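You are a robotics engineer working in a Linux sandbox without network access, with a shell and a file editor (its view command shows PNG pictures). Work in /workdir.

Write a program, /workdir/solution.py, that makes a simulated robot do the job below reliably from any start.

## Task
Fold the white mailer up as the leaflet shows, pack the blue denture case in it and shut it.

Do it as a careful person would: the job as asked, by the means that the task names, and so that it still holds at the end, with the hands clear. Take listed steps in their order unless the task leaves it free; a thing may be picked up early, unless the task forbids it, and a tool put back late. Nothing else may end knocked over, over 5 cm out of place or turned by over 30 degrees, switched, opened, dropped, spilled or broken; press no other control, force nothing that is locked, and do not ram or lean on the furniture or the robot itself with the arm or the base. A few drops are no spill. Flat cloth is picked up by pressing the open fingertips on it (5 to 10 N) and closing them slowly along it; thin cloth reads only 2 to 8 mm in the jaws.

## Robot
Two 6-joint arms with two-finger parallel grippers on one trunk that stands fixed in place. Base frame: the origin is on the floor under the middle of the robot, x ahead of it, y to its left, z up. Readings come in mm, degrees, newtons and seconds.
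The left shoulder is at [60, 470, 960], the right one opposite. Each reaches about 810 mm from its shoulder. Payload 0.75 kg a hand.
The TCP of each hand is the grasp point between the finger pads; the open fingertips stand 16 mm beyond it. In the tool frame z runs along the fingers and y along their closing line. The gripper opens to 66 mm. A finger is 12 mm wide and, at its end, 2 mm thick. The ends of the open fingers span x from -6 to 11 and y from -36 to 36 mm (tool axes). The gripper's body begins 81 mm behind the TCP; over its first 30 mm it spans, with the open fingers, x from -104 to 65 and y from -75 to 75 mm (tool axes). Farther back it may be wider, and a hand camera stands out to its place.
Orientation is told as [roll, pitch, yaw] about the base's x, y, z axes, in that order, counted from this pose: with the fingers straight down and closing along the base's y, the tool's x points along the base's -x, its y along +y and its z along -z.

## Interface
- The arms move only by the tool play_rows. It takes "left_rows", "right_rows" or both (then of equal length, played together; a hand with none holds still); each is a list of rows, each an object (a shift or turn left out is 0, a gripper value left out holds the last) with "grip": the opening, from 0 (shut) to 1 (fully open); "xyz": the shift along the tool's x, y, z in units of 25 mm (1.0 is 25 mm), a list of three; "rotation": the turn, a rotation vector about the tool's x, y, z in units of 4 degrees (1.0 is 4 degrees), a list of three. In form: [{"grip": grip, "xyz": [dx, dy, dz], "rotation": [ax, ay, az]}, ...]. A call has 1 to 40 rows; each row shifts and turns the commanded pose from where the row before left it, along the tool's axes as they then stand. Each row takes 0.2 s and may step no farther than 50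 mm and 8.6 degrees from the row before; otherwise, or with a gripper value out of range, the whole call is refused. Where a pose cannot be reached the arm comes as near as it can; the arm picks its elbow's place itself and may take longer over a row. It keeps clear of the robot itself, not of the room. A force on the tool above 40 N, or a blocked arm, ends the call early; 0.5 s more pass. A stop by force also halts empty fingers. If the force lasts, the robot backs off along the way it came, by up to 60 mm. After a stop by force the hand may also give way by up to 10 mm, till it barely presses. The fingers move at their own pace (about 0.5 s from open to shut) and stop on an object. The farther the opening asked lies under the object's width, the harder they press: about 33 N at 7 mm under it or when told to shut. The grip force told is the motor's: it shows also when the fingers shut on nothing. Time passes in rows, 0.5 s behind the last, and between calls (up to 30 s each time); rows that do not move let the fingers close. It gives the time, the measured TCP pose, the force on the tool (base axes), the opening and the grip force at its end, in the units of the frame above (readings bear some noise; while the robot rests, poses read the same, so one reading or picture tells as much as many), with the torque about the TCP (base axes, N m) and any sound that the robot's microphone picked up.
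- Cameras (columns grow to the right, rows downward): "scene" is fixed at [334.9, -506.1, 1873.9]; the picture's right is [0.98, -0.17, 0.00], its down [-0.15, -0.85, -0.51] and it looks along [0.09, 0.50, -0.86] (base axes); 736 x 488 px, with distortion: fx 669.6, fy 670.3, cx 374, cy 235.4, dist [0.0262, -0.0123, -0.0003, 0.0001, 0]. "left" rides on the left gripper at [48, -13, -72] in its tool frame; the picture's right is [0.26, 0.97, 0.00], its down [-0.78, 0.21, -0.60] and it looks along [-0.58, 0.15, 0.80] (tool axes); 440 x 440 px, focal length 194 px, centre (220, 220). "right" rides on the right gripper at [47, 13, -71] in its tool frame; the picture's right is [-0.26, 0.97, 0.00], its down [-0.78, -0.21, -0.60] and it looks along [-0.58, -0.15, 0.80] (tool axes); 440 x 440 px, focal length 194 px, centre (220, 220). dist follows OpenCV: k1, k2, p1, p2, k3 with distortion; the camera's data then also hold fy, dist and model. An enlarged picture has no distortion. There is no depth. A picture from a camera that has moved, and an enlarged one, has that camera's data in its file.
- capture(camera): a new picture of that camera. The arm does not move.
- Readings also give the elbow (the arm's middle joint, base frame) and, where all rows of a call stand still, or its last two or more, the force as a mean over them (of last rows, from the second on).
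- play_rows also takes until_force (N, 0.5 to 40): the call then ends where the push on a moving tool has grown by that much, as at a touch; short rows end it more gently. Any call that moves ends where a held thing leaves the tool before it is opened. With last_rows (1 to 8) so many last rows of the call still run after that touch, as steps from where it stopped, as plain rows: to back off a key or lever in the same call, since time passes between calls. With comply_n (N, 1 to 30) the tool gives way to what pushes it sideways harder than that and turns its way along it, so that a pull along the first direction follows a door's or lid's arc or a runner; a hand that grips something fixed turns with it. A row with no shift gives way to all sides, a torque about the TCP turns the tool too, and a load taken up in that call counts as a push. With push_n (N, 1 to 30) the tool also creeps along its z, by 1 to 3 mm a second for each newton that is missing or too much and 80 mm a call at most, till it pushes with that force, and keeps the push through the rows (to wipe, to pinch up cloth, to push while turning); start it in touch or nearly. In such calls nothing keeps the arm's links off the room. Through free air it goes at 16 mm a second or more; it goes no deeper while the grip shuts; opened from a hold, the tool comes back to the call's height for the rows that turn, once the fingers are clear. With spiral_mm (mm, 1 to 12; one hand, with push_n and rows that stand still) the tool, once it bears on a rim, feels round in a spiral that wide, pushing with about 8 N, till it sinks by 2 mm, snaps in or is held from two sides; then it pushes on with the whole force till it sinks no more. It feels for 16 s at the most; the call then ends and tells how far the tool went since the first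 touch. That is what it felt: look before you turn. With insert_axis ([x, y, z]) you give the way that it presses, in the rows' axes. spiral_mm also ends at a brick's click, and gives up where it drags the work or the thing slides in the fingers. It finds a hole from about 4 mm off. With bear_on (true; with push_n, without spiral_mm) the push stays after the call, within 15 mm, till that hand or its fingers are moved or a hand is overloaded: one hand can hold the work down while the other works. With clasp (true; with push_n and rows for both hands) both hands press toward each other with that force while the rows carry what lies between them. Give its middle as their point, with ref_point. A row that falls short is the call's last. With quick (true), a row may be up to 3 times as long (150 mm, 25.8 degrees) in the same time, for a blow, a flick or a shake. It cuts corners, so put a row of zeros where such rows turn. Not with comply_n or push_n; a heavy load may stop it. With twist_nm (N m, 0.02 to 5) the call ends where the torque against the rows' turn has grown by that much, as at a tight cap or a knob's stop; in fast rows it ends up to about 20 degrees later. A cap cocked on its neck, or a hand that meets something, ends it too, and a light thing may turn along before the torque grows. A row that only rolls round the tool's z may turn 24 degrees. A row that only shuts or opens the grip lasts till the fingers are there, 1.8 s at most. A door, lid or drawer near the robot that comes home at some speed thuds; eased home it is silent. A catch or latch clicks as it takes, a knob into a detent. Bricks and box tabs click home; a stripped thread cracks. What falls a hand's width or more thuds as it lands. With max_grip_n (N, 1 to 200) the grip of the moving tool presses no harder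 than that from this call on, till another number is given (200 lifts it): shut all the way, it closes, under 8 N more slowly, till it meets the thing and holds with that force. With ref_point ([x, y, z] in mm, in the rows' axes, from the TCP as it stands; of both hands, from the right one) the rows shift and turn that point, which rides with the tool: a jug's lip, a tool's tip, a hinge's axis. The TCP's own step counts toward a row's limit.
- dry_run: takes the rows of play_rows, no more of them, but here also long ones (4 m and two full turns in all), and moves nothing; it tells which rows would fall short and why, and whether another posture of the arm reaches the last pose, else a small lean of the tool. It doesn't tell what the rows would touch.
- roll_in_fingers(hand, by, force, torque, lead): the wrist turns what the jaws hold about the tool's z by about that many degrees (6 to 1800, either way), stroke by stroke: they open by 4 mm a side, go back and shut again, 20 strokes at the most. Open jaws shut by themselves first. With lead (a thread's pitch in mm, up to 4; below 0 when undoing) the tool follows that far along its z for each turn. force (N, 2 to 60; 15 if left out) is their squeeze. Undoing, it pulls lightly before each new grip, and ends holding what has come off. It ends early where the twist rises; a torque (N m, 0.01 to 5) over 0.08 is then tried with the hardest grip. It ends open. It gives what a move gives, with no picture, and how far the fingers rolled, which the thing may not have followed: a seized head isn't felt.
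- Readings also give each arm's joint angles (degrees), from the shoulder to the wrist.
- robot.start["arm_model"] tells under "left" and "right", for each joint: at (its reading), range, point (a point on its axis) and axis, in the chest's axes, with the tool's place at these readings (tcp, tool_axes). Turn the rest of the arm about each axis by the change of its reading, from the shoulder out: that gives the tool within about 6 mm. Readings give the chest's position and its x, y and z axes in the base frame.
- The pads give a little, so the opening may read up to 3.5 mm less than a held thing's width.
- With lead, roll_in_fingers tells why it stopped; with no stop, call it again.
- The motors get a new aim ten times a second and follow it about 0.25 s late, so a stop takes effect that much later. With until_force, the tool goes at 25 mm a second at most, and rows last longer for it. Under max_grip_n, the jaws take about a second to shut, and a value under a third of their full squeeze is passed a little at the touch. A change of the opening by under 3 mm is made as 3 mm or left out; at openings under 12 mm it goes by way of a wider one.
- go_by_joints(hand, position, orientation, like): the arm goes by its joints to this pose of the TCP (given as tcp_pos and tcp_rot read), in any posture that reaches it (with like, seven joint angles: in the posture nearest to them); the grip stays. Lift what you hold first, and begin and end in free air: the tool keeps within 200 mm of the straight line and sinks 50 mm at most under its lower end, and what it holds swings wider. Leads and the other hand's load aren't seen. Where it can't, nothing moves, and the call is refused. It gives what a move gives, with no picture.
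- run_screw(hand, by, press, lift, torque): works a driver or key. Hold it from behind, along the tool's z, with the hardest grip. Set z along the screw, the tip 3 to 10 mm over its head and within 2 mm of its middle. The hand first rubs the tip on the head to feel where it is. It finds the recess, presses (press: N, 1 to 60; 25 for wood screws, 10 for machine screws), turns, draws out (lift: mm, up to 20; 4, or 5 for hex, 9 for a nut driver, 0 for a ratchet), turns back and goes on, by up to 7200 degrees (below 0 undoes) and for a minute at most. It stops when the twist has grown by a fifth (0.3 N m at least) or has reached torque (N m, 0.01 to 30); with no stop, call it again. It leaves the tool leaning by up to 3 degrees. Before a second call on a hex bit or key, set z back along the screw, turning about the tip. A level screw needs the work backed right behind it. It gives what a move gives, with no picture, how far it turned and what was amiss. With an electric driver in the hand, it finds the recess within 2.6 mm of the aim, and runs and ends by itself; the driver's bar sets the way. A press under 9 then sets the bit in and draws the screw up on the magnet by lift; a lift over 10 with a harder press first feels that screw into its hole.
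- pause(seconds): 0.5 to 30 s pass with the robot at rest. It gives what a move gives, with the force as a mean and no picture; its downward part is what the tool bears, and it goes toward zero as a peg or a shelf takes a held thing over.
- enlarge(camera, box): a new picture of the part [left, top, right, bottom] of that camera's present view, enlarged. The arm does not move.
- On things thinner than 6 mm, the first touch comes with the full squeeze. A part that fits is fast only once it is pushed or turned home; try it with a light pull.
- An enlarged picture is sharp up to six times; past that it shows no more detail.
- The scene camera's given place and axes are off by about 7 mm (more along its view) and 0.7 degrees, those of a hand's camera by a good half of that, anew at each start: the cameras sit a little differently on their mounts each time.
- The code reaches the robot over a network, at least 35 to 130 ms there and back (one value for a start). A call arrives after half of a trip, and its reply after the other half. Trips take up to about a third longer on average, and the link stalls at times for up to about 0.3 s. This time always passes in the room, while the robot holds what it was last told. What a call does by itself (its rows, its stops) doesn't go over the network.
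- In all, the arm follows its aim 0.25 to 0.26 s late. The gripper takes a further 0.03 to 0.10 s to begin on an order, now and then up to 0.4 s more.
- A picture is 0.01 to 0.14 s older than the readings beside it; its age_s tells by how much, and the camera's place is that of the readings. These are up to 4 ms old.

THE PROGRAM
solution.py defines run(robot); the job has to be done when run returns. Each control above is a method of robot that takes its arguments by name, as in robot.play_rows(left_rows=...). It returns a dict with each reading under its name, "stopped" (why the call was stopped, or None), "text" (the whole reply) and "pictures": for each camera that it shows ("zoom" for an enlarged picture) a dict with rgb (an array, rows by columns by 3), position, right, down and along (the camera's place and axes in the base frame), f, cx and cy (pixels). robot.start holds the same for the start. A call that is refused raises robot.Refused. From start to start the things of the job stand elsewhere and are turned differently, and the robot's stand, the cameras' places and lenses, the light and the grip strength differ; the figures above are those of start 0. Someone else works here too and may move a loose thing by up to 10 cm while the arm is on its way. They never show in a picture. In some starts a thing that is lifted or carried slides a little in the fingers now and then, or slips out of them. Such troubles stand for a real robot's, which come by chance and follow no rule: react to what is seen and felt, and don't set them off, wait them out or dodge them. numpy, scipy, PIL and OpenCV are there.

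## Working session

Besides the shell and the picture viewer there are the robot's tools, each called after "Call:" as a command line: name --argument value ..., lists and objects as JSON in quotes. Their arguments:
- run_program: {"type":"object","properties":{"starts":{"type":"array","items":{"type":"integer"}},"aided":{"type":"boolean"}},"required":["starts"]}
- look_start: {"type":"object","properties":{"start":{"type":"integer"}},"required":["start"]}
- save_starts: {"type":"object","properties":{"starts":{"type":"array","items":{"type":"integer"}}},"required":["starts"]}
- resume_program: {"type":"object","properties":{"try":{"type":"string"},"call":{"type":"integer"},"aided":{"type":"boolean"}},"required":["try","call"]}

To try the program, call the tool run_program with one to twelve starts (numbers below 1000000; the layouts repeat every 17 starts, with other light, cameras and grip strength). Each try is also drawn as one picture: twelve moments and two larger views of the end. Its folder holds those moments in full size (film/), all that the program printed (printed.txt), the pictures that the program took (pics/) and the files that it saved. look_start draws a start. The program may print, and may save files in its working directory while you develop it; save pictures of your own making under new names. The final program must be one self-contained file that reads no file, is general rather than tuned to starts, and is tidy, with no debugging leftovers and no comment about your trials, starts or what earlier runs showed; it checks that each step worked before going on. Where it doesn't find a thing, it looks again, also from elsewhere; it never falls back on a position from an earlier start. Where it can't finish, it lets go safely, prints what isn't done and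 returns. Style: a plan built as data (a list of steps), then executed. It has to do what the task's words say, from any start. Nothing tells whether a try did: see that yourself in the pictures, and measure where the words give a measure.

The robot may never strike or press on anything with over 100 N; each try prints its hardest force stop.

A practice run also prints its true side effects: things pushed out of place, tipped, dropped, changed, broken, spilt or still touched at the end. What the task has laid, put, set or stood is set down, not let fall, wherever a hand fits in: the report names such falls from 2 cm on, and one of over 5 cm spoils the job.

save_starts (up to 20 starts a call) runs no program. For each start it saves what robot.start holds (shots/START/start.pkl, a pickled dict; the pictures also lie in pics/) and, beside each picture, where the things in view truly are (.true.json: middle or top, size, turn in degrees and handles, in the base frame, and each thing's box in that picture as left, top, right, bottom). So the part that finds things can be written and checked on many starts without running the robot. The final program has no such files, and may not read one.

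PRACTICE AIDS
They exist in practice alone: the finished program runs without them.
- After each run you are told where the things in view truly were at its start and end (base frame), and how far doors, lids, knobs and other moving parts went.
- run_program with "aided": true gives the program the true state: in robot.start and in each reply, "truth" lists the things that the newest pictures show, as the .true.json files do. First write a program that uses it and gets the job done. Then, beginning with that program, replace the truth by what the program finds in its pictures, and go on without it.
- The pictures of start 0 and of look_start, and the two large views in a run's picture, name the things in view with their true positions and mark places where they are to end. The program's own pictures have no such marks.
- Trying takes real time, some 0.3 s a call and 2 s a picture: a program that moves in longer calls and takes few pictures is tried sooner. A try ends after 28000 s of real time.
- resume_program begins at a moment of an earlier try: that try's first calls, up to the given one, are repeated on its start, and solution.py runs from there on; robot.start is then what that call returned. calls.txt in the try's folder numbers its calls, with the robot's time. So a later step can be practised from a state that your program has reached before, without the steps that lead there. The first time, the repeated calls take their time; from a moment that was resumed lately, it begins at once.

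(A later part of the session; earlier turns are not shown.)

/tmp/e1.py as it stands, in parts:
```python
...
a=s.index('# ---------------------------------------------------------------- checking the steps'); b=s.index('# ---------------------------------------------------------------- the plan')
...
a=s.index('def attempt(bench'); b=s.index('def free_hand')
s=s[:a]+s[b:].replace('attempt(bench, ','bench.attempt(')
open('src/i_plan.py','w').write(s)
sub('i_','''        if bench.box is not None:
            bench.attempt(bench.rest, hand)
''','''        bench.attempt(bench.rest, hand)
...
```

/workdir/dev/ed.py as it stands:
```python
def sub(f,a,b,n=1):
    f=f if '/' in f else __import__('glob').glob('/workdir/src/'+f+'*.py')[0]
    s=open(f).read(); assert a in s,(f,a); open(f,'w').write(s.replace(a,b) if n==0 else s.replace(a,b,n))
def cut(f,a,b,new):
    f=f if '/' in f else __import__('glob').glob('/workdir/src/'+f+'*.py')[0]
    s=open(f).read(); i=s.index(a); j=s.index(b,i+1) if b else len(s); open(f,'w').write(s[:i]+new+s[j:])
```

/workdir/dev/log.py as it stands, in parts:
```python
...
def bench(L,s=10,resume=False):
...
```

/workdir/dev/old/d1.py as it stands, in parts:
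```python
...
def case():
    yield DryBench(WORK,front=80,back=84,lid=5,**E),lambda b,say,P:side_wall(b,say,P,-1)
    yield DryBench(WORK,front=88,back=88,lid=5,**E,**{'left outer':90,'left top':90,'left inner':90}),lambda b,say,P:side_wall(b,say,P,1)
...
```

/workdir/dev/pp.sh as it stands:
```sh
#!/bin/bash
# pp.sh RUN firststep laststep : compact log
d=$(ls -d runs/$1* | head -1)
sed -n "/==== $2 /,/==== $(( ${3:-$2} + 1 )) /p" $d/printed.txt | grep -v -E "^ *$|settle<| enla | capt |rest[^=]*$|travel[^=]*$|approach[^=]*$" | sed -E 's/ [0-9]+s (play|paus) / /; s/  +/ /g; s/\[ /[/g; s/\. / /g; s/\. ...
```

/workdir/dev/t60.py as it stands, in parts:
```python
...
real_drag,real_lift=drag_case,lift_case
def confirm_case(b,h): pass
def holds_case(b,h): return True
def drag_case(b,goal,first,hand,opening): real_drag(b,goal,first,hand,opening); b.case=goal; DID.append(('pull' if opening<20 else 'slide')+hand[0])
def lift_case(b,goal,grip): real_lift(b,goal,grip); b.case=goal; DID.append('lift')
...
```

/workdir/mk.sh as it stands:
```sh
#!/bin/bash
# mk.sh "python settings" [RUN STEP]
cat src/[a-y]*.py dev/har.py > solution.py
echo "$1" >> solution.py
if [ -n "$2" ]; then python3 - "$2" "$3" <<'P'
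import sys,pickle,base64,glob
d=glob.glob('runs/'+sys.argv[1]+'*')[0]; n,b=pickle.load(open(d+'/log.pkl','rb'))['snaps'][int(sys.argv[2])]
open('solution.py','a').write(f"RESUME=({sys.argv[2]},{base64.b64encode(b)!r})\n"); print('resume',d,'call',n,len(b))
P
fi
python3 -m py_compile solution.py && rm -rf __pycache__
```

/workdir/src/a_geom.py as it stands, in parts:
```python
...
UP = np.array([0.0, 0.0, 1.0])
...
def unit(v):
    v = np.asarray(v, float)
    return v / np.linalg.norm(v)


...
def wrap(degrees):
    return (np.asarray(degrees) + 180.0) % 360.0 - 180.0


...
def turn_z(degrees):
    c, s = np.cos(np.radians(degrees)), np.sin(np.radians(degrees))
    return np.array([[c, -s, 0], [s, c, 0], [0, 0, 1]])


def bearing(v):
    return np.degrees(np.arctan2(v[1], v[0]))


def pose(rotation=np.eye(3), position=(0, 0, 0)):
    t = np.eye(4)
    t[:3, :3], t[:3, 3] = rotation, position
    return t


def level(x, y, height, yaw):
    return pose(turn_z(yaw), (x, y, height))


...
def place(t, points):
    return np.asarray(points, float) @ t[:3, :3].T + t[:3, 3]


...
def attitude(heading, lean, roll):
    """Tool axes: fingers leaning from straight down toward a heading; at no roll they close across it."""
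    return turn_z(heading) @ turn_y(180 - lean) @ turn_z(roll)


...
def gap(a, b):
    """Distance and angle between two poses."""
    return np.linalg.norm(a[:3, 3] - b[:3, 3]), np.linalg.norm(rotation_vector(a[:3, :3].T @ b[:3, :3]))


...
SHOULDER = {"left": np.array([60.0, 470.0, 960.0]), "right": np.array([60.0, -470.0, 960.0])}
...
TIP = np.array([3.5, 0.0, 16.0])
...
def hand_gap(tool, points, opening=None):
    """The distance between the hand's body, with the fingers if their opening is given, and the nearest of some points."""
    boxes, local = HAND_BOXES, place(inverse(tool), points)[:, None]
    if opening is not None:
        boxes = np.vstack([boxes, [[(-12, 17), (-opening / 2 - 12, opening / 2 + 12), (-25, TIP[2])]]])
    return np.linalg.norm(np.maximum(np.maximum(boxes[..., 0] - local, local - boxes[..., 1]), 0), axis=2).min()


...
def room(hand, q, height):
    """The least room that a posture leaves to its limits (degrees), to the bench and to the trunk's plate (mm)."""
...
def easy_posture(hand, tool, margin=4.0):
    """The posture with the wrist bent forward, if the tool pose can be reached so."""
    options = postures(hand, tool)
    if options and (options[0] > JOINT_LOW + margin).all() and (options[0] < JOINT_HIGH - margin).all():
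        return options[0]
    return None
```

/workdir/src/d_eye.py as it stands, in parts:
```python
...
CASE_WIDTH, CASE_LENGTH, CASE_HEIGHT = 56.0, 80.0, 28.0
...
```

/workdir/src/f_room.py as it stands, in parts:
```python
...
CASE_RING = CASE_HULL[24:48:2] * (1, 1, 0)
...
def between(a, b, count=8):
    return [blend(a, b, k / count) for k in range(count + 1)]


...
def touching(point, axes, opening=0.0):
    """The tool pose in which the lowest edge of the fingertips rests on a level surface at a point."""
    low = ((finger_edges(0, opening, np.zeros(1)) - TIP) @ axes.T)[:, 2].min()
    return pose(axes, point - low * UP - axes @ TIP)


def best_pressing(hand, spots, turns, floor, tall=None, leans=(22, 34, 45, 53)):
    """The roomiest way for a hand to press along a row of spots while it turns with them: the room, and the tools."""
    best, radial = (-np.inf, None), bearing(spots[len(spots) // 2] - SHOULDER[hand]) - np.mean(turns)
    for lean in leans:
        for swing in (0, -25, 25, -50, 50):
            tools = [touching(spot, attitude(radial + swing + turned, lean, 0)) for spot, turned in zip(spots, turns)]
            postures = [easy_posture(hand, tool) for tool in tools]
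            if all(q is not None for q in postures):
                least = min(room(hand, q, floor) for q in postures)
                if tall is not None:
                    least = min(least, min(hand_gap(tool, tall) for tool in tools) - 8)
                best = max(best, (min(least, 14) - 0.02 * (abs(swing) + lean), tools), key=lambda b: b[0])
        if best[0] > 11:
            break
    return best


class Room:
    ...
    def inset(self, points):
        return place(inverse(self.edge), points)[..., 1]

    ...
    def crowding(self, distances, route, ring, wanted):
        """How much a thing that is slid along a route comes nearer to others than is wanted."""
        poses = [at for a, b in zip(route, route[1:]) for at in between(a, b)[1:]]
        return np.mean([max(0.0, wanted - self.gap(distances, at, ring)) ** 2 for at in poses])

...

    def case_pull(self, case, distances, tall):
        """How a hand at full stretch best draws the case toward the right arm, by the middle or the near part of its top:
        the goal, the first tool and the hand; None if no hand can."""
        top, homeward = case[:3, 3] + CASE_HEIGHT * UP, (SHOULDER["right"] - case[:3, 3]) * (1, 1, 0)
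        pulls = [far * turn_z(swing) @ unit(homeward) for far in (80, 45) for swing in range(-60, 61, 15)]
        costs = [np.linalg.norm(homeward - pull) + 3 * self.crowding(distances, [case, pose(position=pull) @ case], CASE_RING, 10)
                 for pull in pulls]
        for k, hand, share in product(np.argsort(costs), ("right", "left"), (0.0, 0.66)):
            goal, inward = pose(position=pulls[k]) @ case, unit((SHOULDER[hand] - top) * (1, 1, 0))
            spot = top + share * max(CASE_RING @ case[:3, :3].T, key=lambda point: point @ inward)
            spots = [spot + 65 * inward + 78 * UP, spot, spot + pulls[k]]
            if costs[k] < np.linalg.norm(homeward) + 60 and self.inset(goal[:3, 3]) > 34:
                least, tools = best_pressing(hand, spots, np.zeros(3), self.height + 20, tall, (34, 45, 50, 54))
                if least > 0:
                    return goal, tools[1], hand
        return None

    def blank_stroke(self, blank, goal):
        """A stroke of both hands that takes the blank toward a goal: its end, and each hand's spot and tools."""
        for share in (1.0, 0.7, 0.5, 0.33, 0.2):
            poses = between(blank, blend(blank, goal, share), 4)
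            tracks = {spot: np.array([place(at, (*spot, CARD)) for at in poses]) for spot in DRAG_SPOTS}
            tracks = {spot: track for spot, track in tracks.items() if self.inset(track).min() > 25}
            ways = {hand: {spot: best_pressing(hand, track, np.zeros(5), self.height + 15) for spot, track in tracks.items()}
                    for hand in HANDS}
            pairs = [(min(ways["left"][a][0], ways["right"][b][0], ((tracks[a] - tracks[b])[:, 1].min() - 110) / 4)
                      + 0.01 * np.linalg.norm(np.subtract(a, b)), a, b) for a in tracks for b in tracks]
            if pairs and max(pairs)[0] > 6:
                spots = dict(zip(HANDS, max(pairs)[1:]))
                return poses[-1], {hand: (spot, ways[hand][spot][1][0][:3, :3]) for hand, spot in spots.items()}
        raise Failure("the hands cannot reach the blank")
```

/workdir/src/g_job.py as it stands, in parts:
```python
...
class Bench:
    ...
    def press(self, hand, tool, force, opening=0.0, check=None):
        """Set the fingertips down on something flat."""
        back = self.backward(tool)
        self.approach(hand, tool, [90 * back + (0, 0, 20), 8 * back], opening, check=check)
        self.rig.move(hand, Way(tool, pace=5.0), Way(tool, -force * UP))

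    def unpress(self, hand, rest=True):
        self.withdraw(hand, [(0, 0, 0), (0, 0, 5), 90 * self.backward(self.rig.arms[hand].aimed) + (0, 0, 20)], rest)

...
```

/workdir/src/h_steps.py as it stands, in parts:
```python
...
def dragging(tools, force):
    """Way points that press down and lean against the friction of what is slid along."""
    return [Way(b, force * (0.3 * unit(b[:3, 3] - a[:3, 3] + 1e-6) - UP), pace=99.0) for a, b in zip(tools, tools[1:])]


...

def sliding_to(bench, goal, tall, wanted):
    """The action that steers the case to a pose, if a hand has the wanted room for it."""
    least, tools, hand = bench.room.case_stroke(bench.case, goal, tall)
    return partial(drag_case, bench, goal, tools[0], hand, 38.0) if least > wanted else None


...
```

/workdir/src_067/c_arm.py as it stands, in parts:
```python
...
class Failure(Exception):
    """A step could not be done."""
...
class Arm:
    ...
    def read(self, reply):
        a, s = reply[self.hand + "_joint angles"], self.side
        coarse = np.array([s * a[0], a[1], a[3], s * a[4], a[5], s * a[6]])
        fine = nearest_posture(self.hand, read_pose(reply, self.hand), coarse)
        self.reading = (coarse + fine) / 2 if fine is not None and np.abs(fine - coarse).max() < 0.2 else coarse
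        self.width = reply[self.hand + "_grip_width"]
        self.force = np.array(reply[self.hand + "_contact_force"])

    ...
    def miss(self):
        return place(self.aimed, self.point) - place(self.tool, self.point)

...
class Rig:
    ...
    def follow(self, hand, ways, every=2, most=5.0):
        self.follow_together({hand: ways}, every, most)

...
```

View /workdir/runs/073_start1004/film.png

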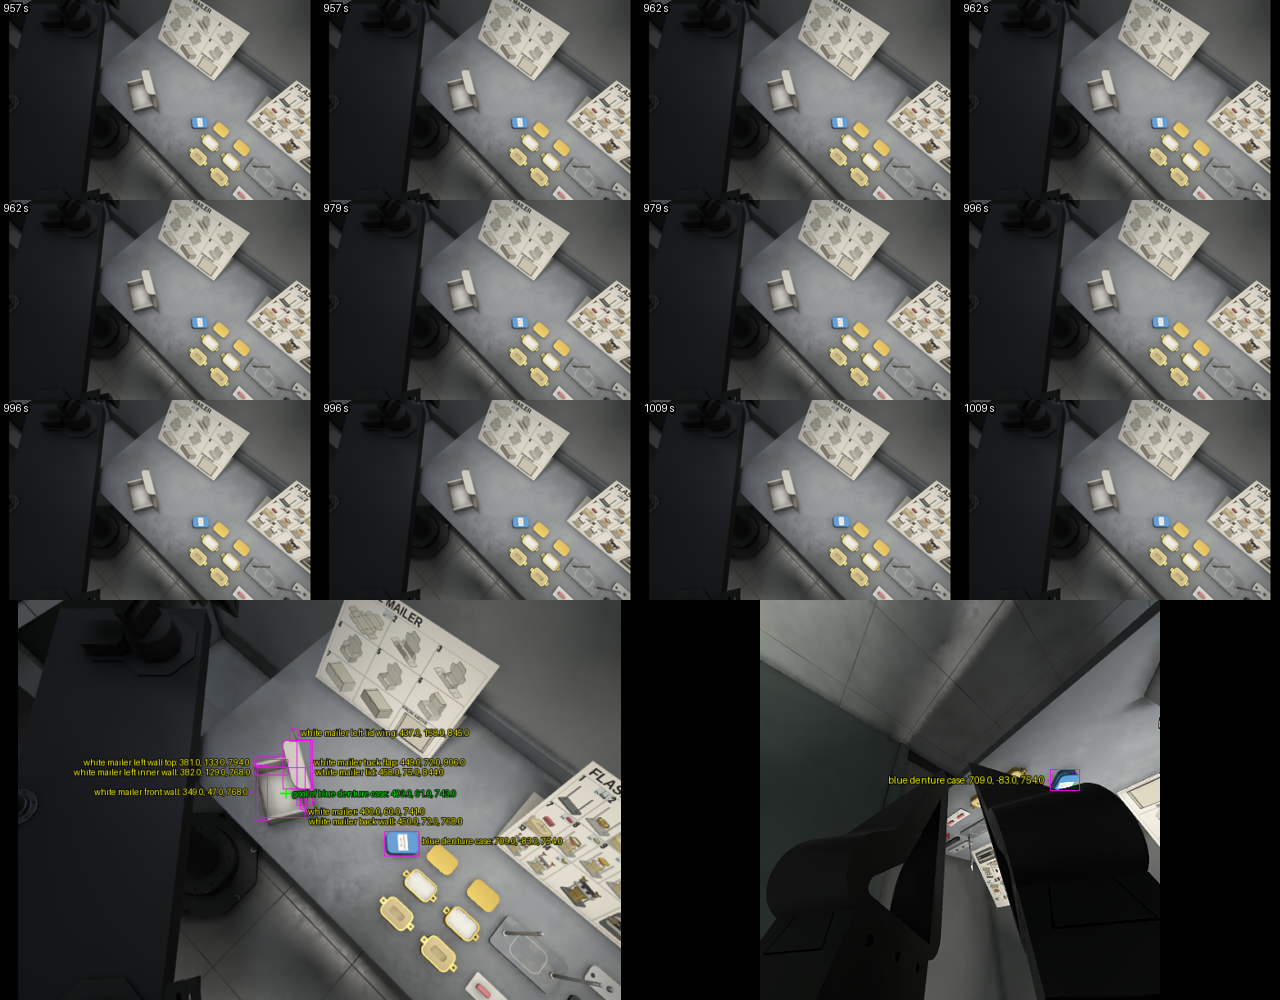

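```bash
cd /workdir && python3 - <<'P'
exec(open('dev/ed.py').read())
sub('f_room','''def best_pressing(''','''def stretching(hand, spot):
    """The tool pose for pressing on a far spot: in line with the arm, and the flatter the farther off it is."""
    out = (spot - SHOULDER[hand])[:2]
    return touching(spot, attitude(bearing(out), np.interp(np.linalg.norm(out), (640, 735), (34, 50)), 0))


def best_pressing(''')
cut('f_room','    def case_pull(','    def blank_stroke','''    def case_pull(self, case, distances, tall):
        """How a hand at full stretch best draws the case toward the right arm, by the middle or the near part of its top:
        the hand with its first and last pose; None if no hand can."""
        top, homeward = case[:3, 3] + CASE_HEIGHT * UP, (SHOULDER["right"] - case[:3, 3]) * (1, 1, 0)
        pulls = [far * turn_z(swing) @ unit(homeward) for far in (80, 45) for swing in range(-60, 61, 15)]
        costs = [np.linalg.norm(homeward - pull) + 3 * self.crowding(distances, [case, pose(position=pull) @ case], CASE_RING, 10)
                 for pull in pulls]
        for k, share, hand in product(np.argsort(costs), (0.0, 0.15, 0.3, 0.45), ("right", "left")):
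            spot = top + share * max(CASE_RING @ case[:3, :3].T, key=lambda point: point @ (SHOULDER[hand] - top))
            first, last = stretching(hand, spot), stretching(hand, spot + pulls[k])
            tools = pose(position=20 * UP - 90 * first[:3, 2]) @ first, first, last
            postures = [easy_posture(hand, tool) for tool in tools]
            if costs[k] < np.linalg.norm(homeward) + 60 and self.inset(top + pulls[k]) > 34 and all(
                    q is not None and room(hand, q, self.height + 20) > 0 and hand_gap(tool, tall) > 8
                    for q, tool in zip(postures, tools)):
                return hand, first, last
        return None

''')
cut('h_steps','def drag_case(','def sliding_to','''def drag_case(bench, hand, first, last, opening):
    bench.press(hand, first, 8, opening, lambda: confirm_case(bench, hand))
    if bench.rig.arms[hand].miss()[2] > 8:
        raise Failure("the fingers have missed the case")
    tools = between(first, last, int(max(2, np.max(np.divide(gap(first, last), (8, 4))))))
    bench.rig.follow(hand, dragging(tools, 8), 3)
    bench.unpress(hand)


''')
sub('h_steps','partial(drag_case, bench, goal, tools[0], hand, 38.0)','partial(drag_case, bench, hand, tools[0], tools[-1], 38.0)')
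sub('../workdir/dev/t60.py','def drag_case(b,goal,first,hand,opening): real_drag(b,goal,first,hand,opening); b.case=goal;','def drag_case(b,hand,first,last,opening): real_drag(b,hand,first,last,opening); p=place(last,TIP)-place(first,TIP); b.case=level(*(b.case[:2,3]+p[:2]),b.case[2,3],bearing(b.case[:,0])+wrap(bearing(last[:,1])-bearing(first[:,1])));')
P
grep -n "def bearing" -A3 src/a_geom.py; grep -n "def pose" -A5 src/a_geom.py; ./mk.sh "USE_TRUTH=False
def BEFORE(b): let_go(b)
" 071_start1004 15; python3 dev/t60.py 071_start1004 1 25
```

```text
57:def bearing(v):
58-    return np.degrees(np.arctan2(v[1], v[0]))
59-
60-
61:def pose(rotation=np.eye(3), position=(0, 0, 0)):
62-    t = np.eye(4)
63-    t[:3, :3], t[:3, 3] = rotation, position
64-    return t
65-
66-
resume runs/071_start1004 call 448 276568
731 [525.  94.] -64 ['pullr', 'OK'] room 4 cpu 6
766 [714. -71.] -14 ['the case is out of reach'] room 99 cpu 4
756 [685. -44.] 9 ['the case is out of reach'] room 99 cpu 4
692 [553.  16.] 7 ['slider', 'OK'] room 4 cpu 4
716 [561.  42.] -35 ['slider', 'OK'] room 5 cpu 5
706 [ 672. -118.] 45 ['slider', 'OK'] room 10 cpu 2
712 [632. -46.] 87 ['slider', 'OK'] room 5 cpu 2
767 [614.  60.] 7 ['pulll', 'slider', 'slider', 'OK'] room 5 cpu 9
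712 [ 696. -149.] 85 ['slider', 'OK'] room 5 cpu 2
752 [633.  17.] 75 ['pulll', 'slider', 'OK'] room 4 cpu 8
693 [607. -45.] -7 ['slider', 'OK'] room 4 cpu 2
695 [583. -12.] 63 ['slider', 'OK'] room 8 cpu 2
737 [ 700. -103.] 61 ['pullr', 'slider', 'OK'] room 4 cpu 6
731 [641. -27.] 46 ['slider', 'OK'] room 5 cpu 2
702 [542.  40.] 33 ['slider', 'OK'] room 7 cpu 5
759 [565.  97.] -5 ['pulll', 'slidel', 'OK'] room 5 cpu 10
748 [569.  77.] -39 ['pulll', 'work', 'slider', 'OK'] room 3 cpu 8
707 [592.  -4.] 55 ['slider', 'OK'] room 10 cpu 2
762 [686. -37.] 16 ['the case is out of reach'] room 99 cpu 4
692 [573.  -5.] 75 ['slider', 'OK'] room 12 cpu 4
756 [560.  97.] 29 ['pulll', 'pullr', 'work', 'slider', 'OK'] room 4 cpu 15
710 [561.  32.] -52 ['slider', 'OK'] room 2 cpu 5
703 [648. -84.] -33 ['slider', 'OK'] room 11 cpu 2
690 [ 659. -126.] -14 ['slider', 'OK'] room 4 cpu 2
698 [587. -12.] -22 ['slider', 'OK'] room 4 cpu 3
```

Call:
resume_program --try "runs/070_start1004" --call 504 --aided true

```text
start 1004: the program ran to its end; ended at 1277 s after 211 calls; force stops 0; side effects: none; picture: runs/074_start1004/film.png
truly, at the start (base frame, mm): white mailer middle [362.0, 41.0, 741.0], turned -64.0 degrees; blue denture case middle [624.0, -137.0, 754.0], turned 70.0 degrees; white mailer inside top [365.0, 42.0, 743.0], turned -64.0 degrees; white mailer left front ear middle [250.0, 94.0, 741.0], turned to -0.0 degrees (shut 90.0, open 0.0); white mailer left outer wall middle [315.0, 135.0, 741.0], turned to -0.0 degrees (shut 90.0, open 0.0); white mailer left wall top middle [302.0, 162.0, 741.0], turned to -0.0 degrees (shut 90.0, open 0.0); white mailer front wall middle [292.0, 6.0, 741.0], turned to 0.0 degrees (shut 90.0, open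 0.0); white mailer right front ear middle [336.0, -80.0, 741.0], turned to -0.0 degrees (shut 90.0, open 0.0); white mailer left inner wall middle [289.0, 188.0, 741.0], turned to -0.0 degrees (shut 90.0, open 0.0); white mailer right inner wall middle [434.0, -106.0, 741.0], turned to -0.0 degrees (shut 90.0, open 0.0); white mailer right wall top middle [421.0, -80.0, 741.0], turned to -0.0 degrees (shut 90.0, open 0.0); white mailer right outer wall middle [408.0, -54.0, 741.0], turned to -0.0 degrees (shut 90.0, open 0.0); white mailer left back ear middle [387.0, 162.0, 741.0], turned to 0.0 degrees (shut 90.0, open 0.0); white mailer back wall middle [432.0, 75.0, 741.0], turned to -0.0 degrees (shut 90.0, open 0.0); white mailer right back ear middle [473.0, -13.0, 741.0], turned to 0.0 degrees (shut 90.0, open 0.0); white mailer left lid wing middle [463.0, 186.0, 741.0], turned to 0.0 degrees (shut 90.0, open 0.0)
truly, at the end (base frame, mm): white mailer middle [391.0, 57.0, 741.0], turned -77.0 degrees; blue denture case middle [390.0, 60.0, 757.0], turned -171.0 degrees; white mailer inside top [394.0, 58.0, 743.0], turned -77.0 degrees; white mailer left wall top middle [374.0, 131.0, 794.0], turned to 92.7 degrees (shut 90.0, open 0.0); white mailer left outer wall middle [374.0, 134.0, 768.0], turned to 89.5 degrees (shut 90.0, open 0.0); white mailer left lid wing middle [377.0, 123.0, 773.0], turned to 90.1 degrees (shut 90.0, open 0.0); white mailer left inner wall middle [375.0, 127.0, 768.0], turned to 86.5 degrees (shut 90.0, open 0.0); white mailer left front ear middle [345.0, 124.0, 767.0], turned to 89.4 degrees (shut 90.0, open 0.0); white mailer lid middle [391.0, 57.0, 792.0], turned to 91.4 degrees (shut 90.0, open 0.0); white mailer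 back wall middle [440.0, 68.0, 768.0], turned to 91.1 degrees (shut 90.0, open 0.0); white mailer tuck flap middle [343.0, 47.0, 767.0], turned to 88.1 degrees (shut 90.0, open 0.0); white mailer front wall middle [340.0, 46.0, 768.0], turned to 89.3 degrees (shut 90.0, open 0.0)
truly, parts that move: white mailer left front ear turns from 90 (shut) to 0 (open) degrees: -0 at the start, -0 to 89.5 on the way, 89.4 at the end; white mailer left outer wall turns from 90 (shut) to 0 (open) degrees: -0 at the start, -0 to 89.5 on the way, 89.5 at the end; white mailer left wall top turns from 90 (shut) to 0 (open) degrees: -0 at the start, -0 to 94.7 on the way, 92.7 at the end; white mailer front wall turns from 90 (shut) to 0 (open) degrees: 0 at the start, 0 to 89.5 on the way, 89.3 at the end; white mailer right front ear turns from 90 (shut) to 0 (open) degrees: -0 at the start, -0 to 89.6 on the way, 89.4 at the end; white mailer left inner wall turns from 90 (shut) to 0 (open) degrees: -0 at the start, -0 to 86.5 on the way, 86.5 at the end; white mailer right inner wall turns from 90 (shut) to 0 (open) degrees: -0 at the start, -0 to 85.1 on the way, 85.1 at the end; white mailer right wall top turns from 90 (shut) to 0 (open) degrees: -0 at the start, -0 to 94.5 on the way, 94.1 at the end
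                                                                                                                                                                                                                                                                                                                                                                                                                                                                                                                                                                                                                                                                                                                                                                                                                                                                                                                                                                                                                                                                                                                                                                                                                                                                                                                                                                                                                                                                                                                                                                                                                                                                                                                                                                                                                                                                                                                                                                                                                                                                                                                                                                                                                                                                                                                                                                                                                                                                                                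                 
15@452(15,15,15) 16@510(16,9,16) 17@560 18@590 19@624 | calls 659 t 1276 cpu 27 |
```

```bash
cd /workdir && dev/pp.sh 074 15 16
```

```text
==== 15 pack the case at call 452
 track err [0.8 -0.3] 0.0 {} q0.44 0.5
 case err [-1.5 0.7] 0
 -- act 15 pack the case
 case err [-0.8 0.6] -1
[461] press<drag_case r:e[0.3 -2.9 -0.1] F[1 -2 10] w14 
[462] follow<drag_case r:e[1.3 -4.3 -0.4] F[-1 7 4] w14 C=(696,-94,754,90,0)
[463] follow<drag_case r:e[0.1 -2.6 -0.4] F[-1 5 5] w14 C=(674,-106,754,90,0)
[464] follow<drag_case r:e[-2.5 0.1 -0.3] F[-1 5 5] w14 C=(653,-117,754,90,0)
[465] follow<drag_case r:e[-1.5 -2.1 -0.1] F[-3 4 5] w14 C=(651,-117,754,90,0)
[466] withdraw<unpress r:e[-1.9 -0.7 0 ] F[-0 5 -2] w14 C=(651,-117,754,91,0)
 track err [0.8 -0.3] 0.0 {} q0.45 0.5
 case err [-1.1 0.8] -1
 -- act 15 pack the case
 case err [0.3 -0.2] -1
[473] take_case<lift_case r:e[0.9 -2.5 0 ] F[3 -5 3] w66 
 case err [0.9 -0.3] 0
[479] take_case<lift_case r:e[-1.5 0.7 2.1] F[1 -2 2] w66 
[480] take_case<lift_case r:e[-0.8 0.5 -0.4] F[2 -4 1] w55 C=(651,-116,754,91,0)
[481] lift_case<fetch_case r:e[3.1 0.5 -2.8] F[-2 6 -3] w55 C=(626,-139,776,89,0)
[483] set_case_down<lift_case r:e[-1.1 -0 1.8] F[3 -5 2] w55 C=(625,-134,756,89,0)
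[484] set_case_down<lift_case r:e[-2.8 0.8 2.2] F[3 -6 2] w66 C=(624,-134,754,89,0)
[485] withdraw<lift_case r:e[-3.8 0.4 0.3] F[-1 2 -2] w66 
 track err [0.8 -0.3] 0.0 {} q0.45 0.5
 case err [-0.2 0.6] 0
 -- act 15 pack the case
 case err [1 -0.2] 0
[492] take_case<pack_case r:e[-0.4 0.6 2.1] F[-0 0 2] w66 
 case err [1 -0.4] 0
[495] take_case<pack_case r:e[1.8 -2.3 -2 ] F[3 -5 3] w66 
[496] take_case<pack_case r:e[0.8 -1.7 -2.5] F[2 -4 1] w55 C=(624,-135,754,89,0)
[497] pack_case r:e[1.1 -0 -1.9] F[-3 4 -2] w55 C=(448,-105,819,105,3)
 track err [0.8 -0.3] -0.0 {} q0.44 0.5
[500] pack_case r:e[0.9 -0.5 -2.3] F[6 -3 1] w55 C=(399,58,783,105,3)
[504] set_case_down<pack_case r:e[-0.9 0.9 3.1] F[5 -4 2] w55 M=(400,60,742,-76,0) C=(405,62,759,105,3)
[505] set_case_down<pack_case r:e[-2 2.4 3.1] F[0 -0 0] w66 M=(400,60,741,-76,0) C=(405,62,757,105,0)
[506] withdraw<pack_case r:e[-2.7 1.1 3 ] F[-5 3 -0] w66 
 track err [0.8 -0.3] 0.0 {} q0.46 0.5
 case err [0.8 -0.6] 1
==== 16 turn the case along the box at call 510
 -- act 16 turn the case along the box
 track err [0.8 -0.2] -0.0 {} q0.45 0.5
[515] turn_case l:e[0.7 -1.2 -0.3] F[-5 -2 1] w66 
[517] turn_case l:e[-0.4 -0.7 0.6] F[-5 -2 1] w66 
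[518] turn_case l:e[-0.2 -1.1 0.3] F[-4 -0 1] w55 C=(405,64,757,105,0)
[519] follow<turn_case l:e[-1 -1.4 -0.1] F[-6 -2 0] w55 M=(401,60,741,-76,0) C=(407,61,758,129,0)
[520] follow<turn_case l:e[-2.2 -0.7 -0.9] F[-7 -2 2] w55 C=(409,58,759,160,2)
[521] follow<turn_case l:e[-0.6 -2.5 -0.4] F[-7 -3 1] w55 M=(406,46,741,-68,0) C=(405,56,762,-169,7)
[522] follow<turn_case l:e[-2.7 -0.7 -0.5] F[-7 -3 1] w55 M=(412,45,742,-65,1) C=(406,59,761,-161,6)
[523] follow<turn_case l:e[-0.4 0.1 -1.4] F[4 1 2] w55 M=(413,45,741,-64,0) C=(408,57,760,-160,7)
[524] turn_case l:e[-1.4 0.5 0.6] F[-6 -2 3] w55 lid=-10 C=(407,58,760,-160,7)
[525] leave_box<turn_case l:e[-0.7 -0.3 0.1] F[3 3 5] w63 front=89 lid=-11 M=(411,43,741,-64,0) C=(407,57,757,-160,0)
[526] leave_box<turn_case l:e[0.7 -2.5 -0.2] F[8 3 -2] lid=-9
[527] withdraw<leave_box l:e[0.5 -0.4 -0.4] F[6 1 -2] 
 track err [0.3 -0.5] -0.1 {} q0.47 1.6
 case err [0.1 -0.5] 0
 -- act 9 set the mailer between the hands
 track err [0.2 0.1] -0.1 {} q0.37 1.7
[536] grip<carry_to r:e[0.9 0.4 0.3] F[1 -2 2] w26 
[537] grip<carry_to r:e[0.8 0.3 -0.2] F[3 -4 3] w2 
 track err [0.2 -0.5] -0.1 {} q0.45 0.5
[539] carry<carry_to r:e[2.3 2.9 -0.3] F[2 -1 5] w2 M=(393,60,741,-78,0) C=(393,75,757,-174,0)
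[540] ungrip<carry_to r:e[0.3 1.5 -2.3] F[-0 1 1] w24 
[541] withdraw<ungrip r:e[-0.9 2.4 0.5] F[-3 3 -1] w24 
 track err [0.6 0.5] -0.5 {} q0.45 0.5
 case err [-0.1 0 ] -1
 -- act 16 turn the case along the box
 track err [0.6 0.5] -0.6 {} q0.45 0.5
[549] lean<centre_case l:e[1.6 -0.9 0.4] F[-2 -1 5] w42 
[550] lean<centre_case l:e[1.5 -0.5 0.3] F[-2 -1 8] w42 lt=94 li=85
[551] lean<centre_case l:e[1.2 -0.3 -0.2] F[-1 1 13] w42 
[552] follow<centre_case l:e[0.6 -1 0.3] F[-7 1 14] w43 lt=93 li=86 M=(393,56,741,-78,0) C=(393,71,757,-174,0)
[553] follow<centre_case l:e[1.8 -2.8 -0 ] F[-7 1 14] w42 C=(392,64,757,-173,0)
[554] follow<centre_case l:e[0.6 -2.5 -0.1] F[-7 -0 13] w43 C=(393,60,757,-172,0)
[555] follow<centre_case l:e[1.5 -2.8 0.1] F[-9 -2 14] w43 C=(394,60,757,-171,0)
[556] withdraw<leave_case l:e[1.3 1.6 -0.6] F[3 1 -1] w42 C=(394,60,757,-172,0)
 track err [0.5 0.4] -0.3 {} q0.45 0.5
 case err [-0 -0.4] 0
==== 17 fold the left wing at call 560
```

View /workdir/runs/074_start1004/film.png

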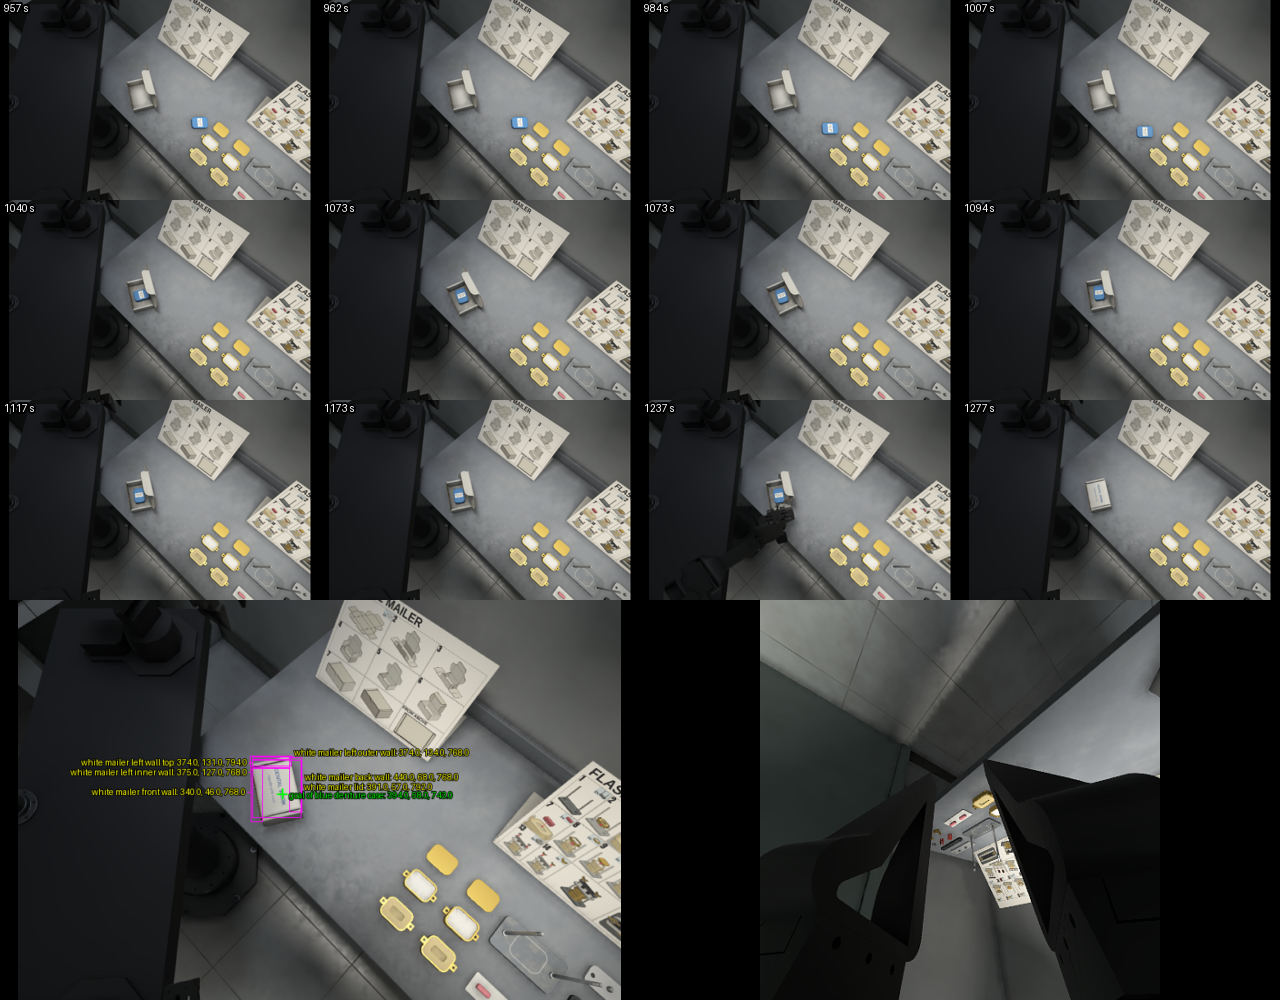

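```bash
cd /workdir && cat src/[a-y]*.py > solution.py && python3 -m py_compile solution.py && rm -rf __pycache__ && cp solution.py final_v2.py && wc solution.py && awk 'length>135{print FILENAME": "FNR": "length}' solution.py; grep -n -i -E "open\(|truth|FAULT|debug|trial|pickle|start [0-9]|print\(" solution.py; python3 - <<'P'
import ast,re,collections
src=open('/workdir/solution.py').read(); t=ast.parse(src)
words=collections.Counter(re.findall(r'[A-Za-z_][A-Za-z_0-9]*',src))
names=set()
for n in ast.walk(t):
    if isinstance(n,(ast.FunctionDef,ast.ClassDef)): names.add(n.name)
    if isinstance(n,ast.Name) and isinstance(n.ctx,ast.Store): names.add(n.id)
    if isinstance(n,ast.Attribute) and isinstance(n.ctx,ast.Store): names.add(n.attr)
    if isinstance(n,ast.alias): names.add(n.asname or n.name)
print([n for n in names if words[n]<2])
for f in ast.walk(t):
    if isinstance(f,ast.FunctionDef):
        used={n.id for n in ast.walk(f) if isinstance(n,ast.Name) and isinstance(n.ctx,ast.Load)}
        st={n.id for n in ast.walk(f) if isinstance(n,ast.Name) and isinstance(n.ctx,ast.Store)}|{a.arg for a in f.args.args}
        u=[x for x in st-used if x not in('_','self')]
        if u: print(f.name,u)
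tops=collections.Counter(n.name for n in t.body if isinstance(n,(ast.FunctionDef,ast.ClassDef))); print([k for k,v in tops.items() if v>1])
P
sed -n 1,40p solution.py; grep -n "#" solution.py | grep -v -- "-----"
```

```text
  2554  15181 122637 solution.py
389:    push: np.ndarray = field(default_factory=lambda: NO_PUSH)
392:    aid: np.ndarray = field(default_factory=lambda: NO_AID)
1169:        chance, lens, height = np.random.default_rng(seed), self.lenses[hand], blank[2, 3]
1344:        chance, half = np.random.default_rng(0), blend(start, goal, 0.5)
2542:            print(f"{step.name}: {trouble}")
2552:            print(f"Stopped ({trouble}). Not done: " + "; ".join(rest.name for rest in PLAN[index:]) + ".")
2554:    print("The mailer is folded, packed and shut.")
[]
[]
"""Folds a flat mailer into a box, packs a denture case in it and shuts it.

The arms and cameras are first calibrated on the flat blank. From then on a hinged model of the mailer is fitted to the
scene camera's pictures, and every move is given in the frame of that model. The job itself is the list PLAN near the end.
Lengths are in mm, angles in degrees, forces in newtons."""

from dataclasses import dataclass, field, replace
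from functools import partial
from itertools import islice, product

import cv2
import numpy as np
from scipy.optimize import least_squares
from scipy.spatial.transform import Rotation

HANDS = ("left", "right")
UP = np.array([0.0, 0.0, 1.0])


# ---------------------------------------------------------------- frames

def unit(v):
    v = np.asarray(v, float)
    return v / np.linalg.norm(v)


def limited(v, most):
    return v * min(1.0, most / (np.linalg.norm(v) + 1e-9))


def wrap(degrees):
    return (np.asarray(degrees) + 180.0) % 360.0 - 180.0


def cross(a, b):
    return np.array([a[1] * b[2] - a[2] * b[1], a[2] * b[0] - a[0] * b[2], a[0] * b[1] - a[1] * b[0]])


def turn(axis, degrees):
    """Rotation matrix about a unit axis."""
266:# Mailer frame: origin on the bench under the middle of the floor panel, x toward the right wall,
267:# y toward the lid, z up. Outlines run anticlockwise on the flat blank.
369:SAG = np.array([0.0, 0.15, 0.15, 1.0, 0.6, 0.0])  # degrees per N m of the arm's own weight
370:STIFFNESS = np.radians([43.0, 265.0, 227.0, 10.0, 37.0, 10.0])  # N m per degree
371:STICTION = np.array([0.21, 0.15, 0.3, 0.13, 0.1, 0.28])  # degrees
972:        self.scale = view.focal[0] / (400.0 if view.on_hand else 1300.0)  # pixels to the millimetre
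1077:BENCH_HEIGHT = 740.0  # a first guess only; the cameras measure it
1078:MIDDLE = np.array([388.0, 52.0])  # where both hands work well
1259:EDGE_INSET = 70.0  # the floor's middle lies this far in when the front wall overhangs the edge
1260:SLANT_YAW = -45.0  # so turned, the lid is toward the left hand and the front wall toward the right
1746:FRONT_FOLDS = {  # by the folding hand: its lower finger, its first and last attitude, and the attitude of the other hand
1837:EARS = {  # the spot pushed, three attitudes on the way, and the offsets for coming and for going
```

Call:
run_program --starts '[1007,1008,1013,1015,1016,1018,1019,1021,1027,1028]' --aided false

```text
start 1007: the program ran to its end; ended at 1193 s after 678 calls; force stops 0; side effects: none; picture: runs/075_start1007/film.png
truly, at the start (base frame, mm): white mailer middle [307.0, 163.0, 741.0], turned -41.0 degrees; blue denture case middle [530.0, -22.0, 754.0], turned -93.0 degrees; white mailer inside top [310.0, 166.0, 743.0], turned -41.0 degrees; white mailer lid middle [408.0, 280.0, 741.0], turned to -0.0 degrees (shut 90.0, open 0.0); white mailer left lid wing middle [344.0, 337.0, 741.0], turned to 0.0 degrees (shut 90.0, open 0.0); white mailer tuck flap middle [456.0, 334.0, 741.0], turned to -0.0 degrees (shut 90.0, open 0.0); white mailer back wall middle [358.0, 222.0, 741.0], turned to -0.0 degrees (shut 90.0, open 0.0); white mailer left back ear middle [284.0, 285.0, 741.0], turned to 0.0 degrees (shut 90.0, open 0.0); white mailer right lid wing middle [474.0, 224.0, 741.0], turned to 0.0 degrees (shut 90.0, open 0.0); white mailer right back ear middle [431.0, 157.0, 741.0], turned to 0.0 degrees (shut 90.0, open 0.0); white mailer left outer wall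 middle [228.0, 232.0, 741.0], turned to -0.0 degrees (shut 90.0, open 0.0); white mailer left wall top middle [205.0, 252.0, 741.0], turned to -0.0 degrees (shut 90.0, open 0.0); white mailer right front ear middle [330.0, 42.0, 741.0], turned to -0.0 degrees (shut 90.0, open 0.0); leaflet middle [629.0, 437.0, 873.0], turned -55.0 degrees; white mailer left inner wall middle [183.0, 271.0, 741.0], turned to -0.0 degrees (shut 90.0, open 0.0); white mailer right outer wall middle [386.0, 94.0, 741.0], turned to -0.0 degrees (shut 90.0, open 0.0)
truly, at the end (base frame, mm): white mailer middle [391.0, 64.0, 741.0], turned -75.0 degrees; blue denture case middle [397.0, 59.0, 757.0], turned 6.0 degrees; white mailer inside top [395.0, 65.0, 743.0], turned -75.0 degrees; white mailer left wall top middle [372.0, 136.0, 794.0], turned to 94.2 degrees (shut 90.0, open 0.0); white mailer left outer wall middle [371.0, 140.0, 768.0], turned to 89.5 degrees (shut 90.0, open 0.0); white mailer left lid wing middle [375.0, 129.0, 773.0], turned to 90.1 degrees (shut 90.0, open 0.0); white mailer left inner wall middle [373.0, 133.0, 768.0], turned to 85.0 degrees (shut 90.0, open 0.0); white mailer left front ear middle [344.0, 129.0, 767.0], turned to 89.4 degrees (shut 90.0, open 0.0); leaflet middle [629.0, 437.0, 873.0], turned -55.0 degrees; white mailer lid middle [392.0, 64.0, 792.0], turned to 91.3 degrees (shut 90.0, open 0.0); white mailer back wall middle [441.0, 77.0, 768.0], turned to 91.2 degrees (shut 90.0, open 0.0); white mailer tuck flap middle [344.0, 51.0, 767.0], turned to 88.2 degrees (shut 90.0, open 0.0); white mailer front wall middle [341.0, 50.0, 768.0], turned to 89.3 degrees (shut 90.0, open 0.0)
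truly, parts that move: white mailer lid turns from 90 (shut) to 0 (open) degrees: -0 at the start, -21.1 to 91.3 on the way, 91.3 at the end; white mailer left lid wing turns from 90 (shut) to 0 (open) degrees: 0 at the start, 0 to 151.8 on the way, 90.1 at the end; white mailer tuck flap turns from 90 (shut) to 0 (open) degrees: -0 at the start, -0 to 127.9 on the way, 88.2 at the end; white mailer back wall turns from 90 (shut) to 0 (open) degrees: -0 at the start, -0 to 139.4 on the way, 91.2 at the end; white mailer left back ear turns from 90 (shut) to 0 (open) degrees: 0 at the start, -6.7 to 147.5 on the way, 89.4 at the end; white mailer right lid wing turns from 90 (shut) to 0 (open) degrees: 0 at the start, 0 to 151.6 on the way, 89.9 at the end; white mailer right back ear turns from 90 (shut) to 0 (open) degrees: 0 at the start, -6.7 to 149.6 on the way, 89.4 at the end; white mailer left outer wall turns from 90 (shut) to 0 (open) degrees: -0 at the start, -0 to 90.7 on the way, 89.5 at the end
slide the case out of the way: the fingers have missed the case
The mailer is folded, packed and shut.

start 1008: the program ran to its end; ended at 1206 s after 676 calls; force stops 0; side effects: none; picture: runs/075_start1008/film.png
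truly, at the start (base frame, mm): white mailer middle [339.0, 190.0, 741.0], turned -62.0 degrees; blue denture case middle [586.0, 35.0, 754.0], turned 112.0 degrees; white mailer inside top [342.0, 192.0, 743.0], turned -62.0 degrees; white mailer right front ear middle [317.0, 68.0, 741.0], turned to -0.0 degrees (shut 90.0, open 0.0); white mailer right inner wall middle [416.0, 46.0, 741.0], turned to -0.0 degrees (shut 90.0, open 0.0); leaflet middle [603.0, 489.0, 873.0], turned -44.0 degrees; white mailer right wall top middle [402.0, 71.0, 741.0], turned to -0.0 degrees (shut 90.0, open 0.0); white mailer left lid wing middle [434.0, 339.0, 741.0], turned to 0.0 degrees (shut 90.0, open 0.0); white mailer right outer wall middle [388.0, 98.0, 741.0], turned to -0.0 degrees (shut 90.0, open 0.0); white mailer left back ear middle [360.0, 312.0, 741.0], turned to 0.0 degrees (shut 90.0, open 0.0); white mailer lid middle [475.0, 263.0, 741.0], turned to -0.0 degrees (shut 90.0, open 0.0); white mailer tuck flap middle [538.0, 298.0, 741.0], turned to -0.0 degrees (shut 90.0, open 0.0); white mailer front wall middle [270.0, 153.0, 741.0], turned to 0.0 degrees (shut 90.0, open 0.0); white mailer back wall middle [407.0, 227.0, 741.0], turned to -0.0 degrees (shut 90.0, open 0.0); white mailer right back ear middle [452.0, 141.0, 741.0], turned to 0.0 degrees (shut 90.0, open 0.0); white mailer left wall top middle [275.0, 309.0, 741.0], turned to -0.0 degrees (shut 90.0, open 0.0)
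truly, at the end (base frame, mm): white mailer middle [392.0, 64.0, 741.0], turned -77.0 degrees; white mailer inside top [396.0, 65.0, 743.0], turned -77.0 degrees; leaflet middle [603.0, 489.0, 873.0], turned -44.0 degrees; white mailer left wall top middle [376.0, 137.0, 794.0], turned to 94.2 degrees (shut 90.0, open 0.0); white mailer left outer wall middle [375.0, 141.0, 768.0], turned to 89.5 degrees (shut 90.0, open 0.0); white mailer left back ear middle [404.0, 144.0, 766.0], turned to 89.4 degrees (shut 90.0, open 0.0); white mailer left lid wing middle [378.0, 130.0, 773.0], turned to 88.8 degrees (shut 90.0, open 0.0); white mailer left inner wall middle [377.0, 134.0, 768.0], turned to 85.1 degrees (shut 90.0, open 0.0); white mailer left front ear middle [347.0, 131.0, 767.0], turned to 89.4 degrees (shut 90.0, open 0.0); white mailer right wall top middle [409.0, -9.0, 794.0], turned to 94.1 degrees (shut 90.0, open 0.0)
truly, parts that move: white mailer right front ear turns from 90 (shut) to 0 (open) degrees: -0 at the start, -0 to 156.9 on the way, 89.5 at the end; white mailer right inner wall turns from 90 (shut) to 0 (open) degrees: -0 at the start, -0.1 to 109.5 on the way, 85.1 at the end; white mailer right wall top turns from 90 (shut) to 0 (open) degrees: -0 at the start, -0.2 to 98.4 on the way, 94.1 at the end; white mailer left lid wing turns from 90 (shut) to 0 (open) degrees: 0 at the start, 0 to 148.9 on the way, 88.8 at the end; white mailer right outer wall turns from 90 (shut) to 0 (open) degrees: -0 at the start, -0 to 90.5 on the way, 89.5 at the end; white mailer left back ear turns from 90 (shut) to 0 (open) degrees: 0 at the start, -6.4 to 145.1 on the way, 89.4 at the end; white mailer lid turns from 90 (shut) to 0 (open) degrees: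 -0 at the start, -21.3 to 91.3 on the way, 91.2 at the end; white mailer tuck flap turns from 90 (shut) to 0 (open) degrees: -0 at the start, -0.3 to 125.5 on the way, 88.3 at the end
The mailer is folded, packed and shut.

start 1013: the program ran to its end; ended at 1182 s after 662 calls; force stops 0; side effects: none; picture: runs/075_start1013/film.png
truly, at the start (base frame, mm): white mailer middle [429.0, 57.0, 741.0], turned -40.0 degrees; blue denture case middle [570.0, -127.0, 754.0], turned 92.0 degrees; white mailer inside top [431.0, 60.0, 743.0], turned -40.0 degrees; white mailer left outer wall middle [348.0, 125.0, 741.0], turned to -0.0 degrees (shut 90.0, open 0.0); white mailer left wall top middle [325.0, 144.0, 741.0], turned to 0.0 degrees (shut 90.0, open 0.0); white mailer left inner wall middle [303.0, 163.0, 741.0], turned to 0.0 degrees (shut 90.0, open 0.0); white mailer left front ear middle [305.0, 61.0, 741.0], turned to -0.0 degrees (shut 90.0, open 0.0); white mailer left back ear middle [404.0, 178.0, 741.0], turned to 0.0 degrees (shut 90.0, open 0.0); white mailer front wall middle [379.0, -2.0, 741.0], turned to 0.0 degrees (shut 90.0, open 0.0); white mailer back wall middle [479.0, 117.0, 741.0], turned to -0.0 degrees (shut 90.0, open 0.0); white mailer left lid wing middle [463.0, 231.0, 741.0], turned to 0.0 degrees (shut 90.0, open 0.0); white mailer lid middle [528.0, 175.0, 741.0], turned to -0.0 degrees (shut 90.0, open 0.0); white mailer right outer wall middle [509.0, -11.0, 741.0], turned to -0.0 degrees (shut 90.0, open 0.0); white mailer right front ear middle [454.0, -64.0, 741.0], turned to -0.0 degrees (shut 90.0, open 0.0); white mailer right back ear middle [552.0, 53.0, 741.0], turned to 0.0 degrees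 (shut 90.0, open 0.0); white mailer right wall top middle [532.0, -30.0, 741.0], turned to -0.0 degrees (shut 90.0, open 0.0)
truly, at the end (base frame, mm): white mailer middle [384.0, 52.0, 741.0], turned -79.0 degrees; blue denture case middle [383.0, 65.0, 757.0], turned -176.0 degrees; white mailer inside top [388.0, 53.0, 743.0], turned -79.0 degrees; white mailer left wall top middle [369.0, 126.0, 794.0], turned to 94.1 degrees (shut 90.0, open 0.0); white mailer left outer wall middle [368.0, 129.0, 768.0], turned to 89.5 degrees (shut 90.0, open 0.0); white mailer left lid wing middle [371.0, 118.0, 773.0], turned to 90.7 degrees (shut 90.0, open 0.0); white mailer left inner wall middle [370.0, 122.0, 768.0], turned to 85.1 degrees (shut 90.0, open 0.0); white mailer left front ear middle [340.0, 120.0, 767.0], turned to 89.4 degrees (shut 90.0, open 0.0); leaflet middle [621.0, 400.0, 873.0], turned -53.0 degrees; white mailer lid middle [384.0, 52.0, 792.0], turned to 91.3 degrees (shut 90.0, open 0.0); white mailer back wall middle [434.0, 62.0, 768.0], turned to 91.2 degrees (shut 90.0, open 0.0); white mailer tuck flap middle [336.0, 43.0, 767.0], turned to 88.3 degrees (shut 90.0, open 0.0); white mailer front wall middle [333.0, 42.0, 768.0], turned to 89.3 degrees (shut 90.0, open 0.0)
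truly, parts that move: white mailer left outer wall turns from 90 (shut) to 0 (open) degrees: -0 at the start, -0 to 90.7 on the way, 89.5 at the end; white mailer left wall top turns from 90 (shut) to 0 (open) degrees: 0 at the start, 0 to 95 on the way, 94.1 at the end; white mailer left inner wall turns from 90 (shut) to 0 (open) degrees: 0 at the start, 0 to 111.4 on the way, 85.1 at the end; white mailer left front ear turns from 90 (shut) to 0 (open) degrees: -0 at the start, -4.2 to 158.3 on the way, 89.4 at the end; white mailer left back ear turns from 90 (shut) to 0 (open) degrees: 0 at the start, -7.4 to 148.1 on the way, 89.4 at the end; white mailer front wall turns from 90 (shut) to 0 (open) degrees: 0 at the start, 0 to 136.6 on the way, 89.3 at the end; white mailer back wall turns from 90 (shut) to 0 (open) degrees: -0 at the start, -0.1 to 139.8 on the way, 91.2 at the end; white mailer left lid wing turns from 90 (shut) to 0 (open) degrees: 0 at the start, 0 to 152.8 on the way, 90.7 at the end
The mailer is folded, packed and shut.

start 1015: the program ran to its end; ended at 1266 s after 710 calls; force stops 0; side effects: none; picture: runs/075_start1015/film.png
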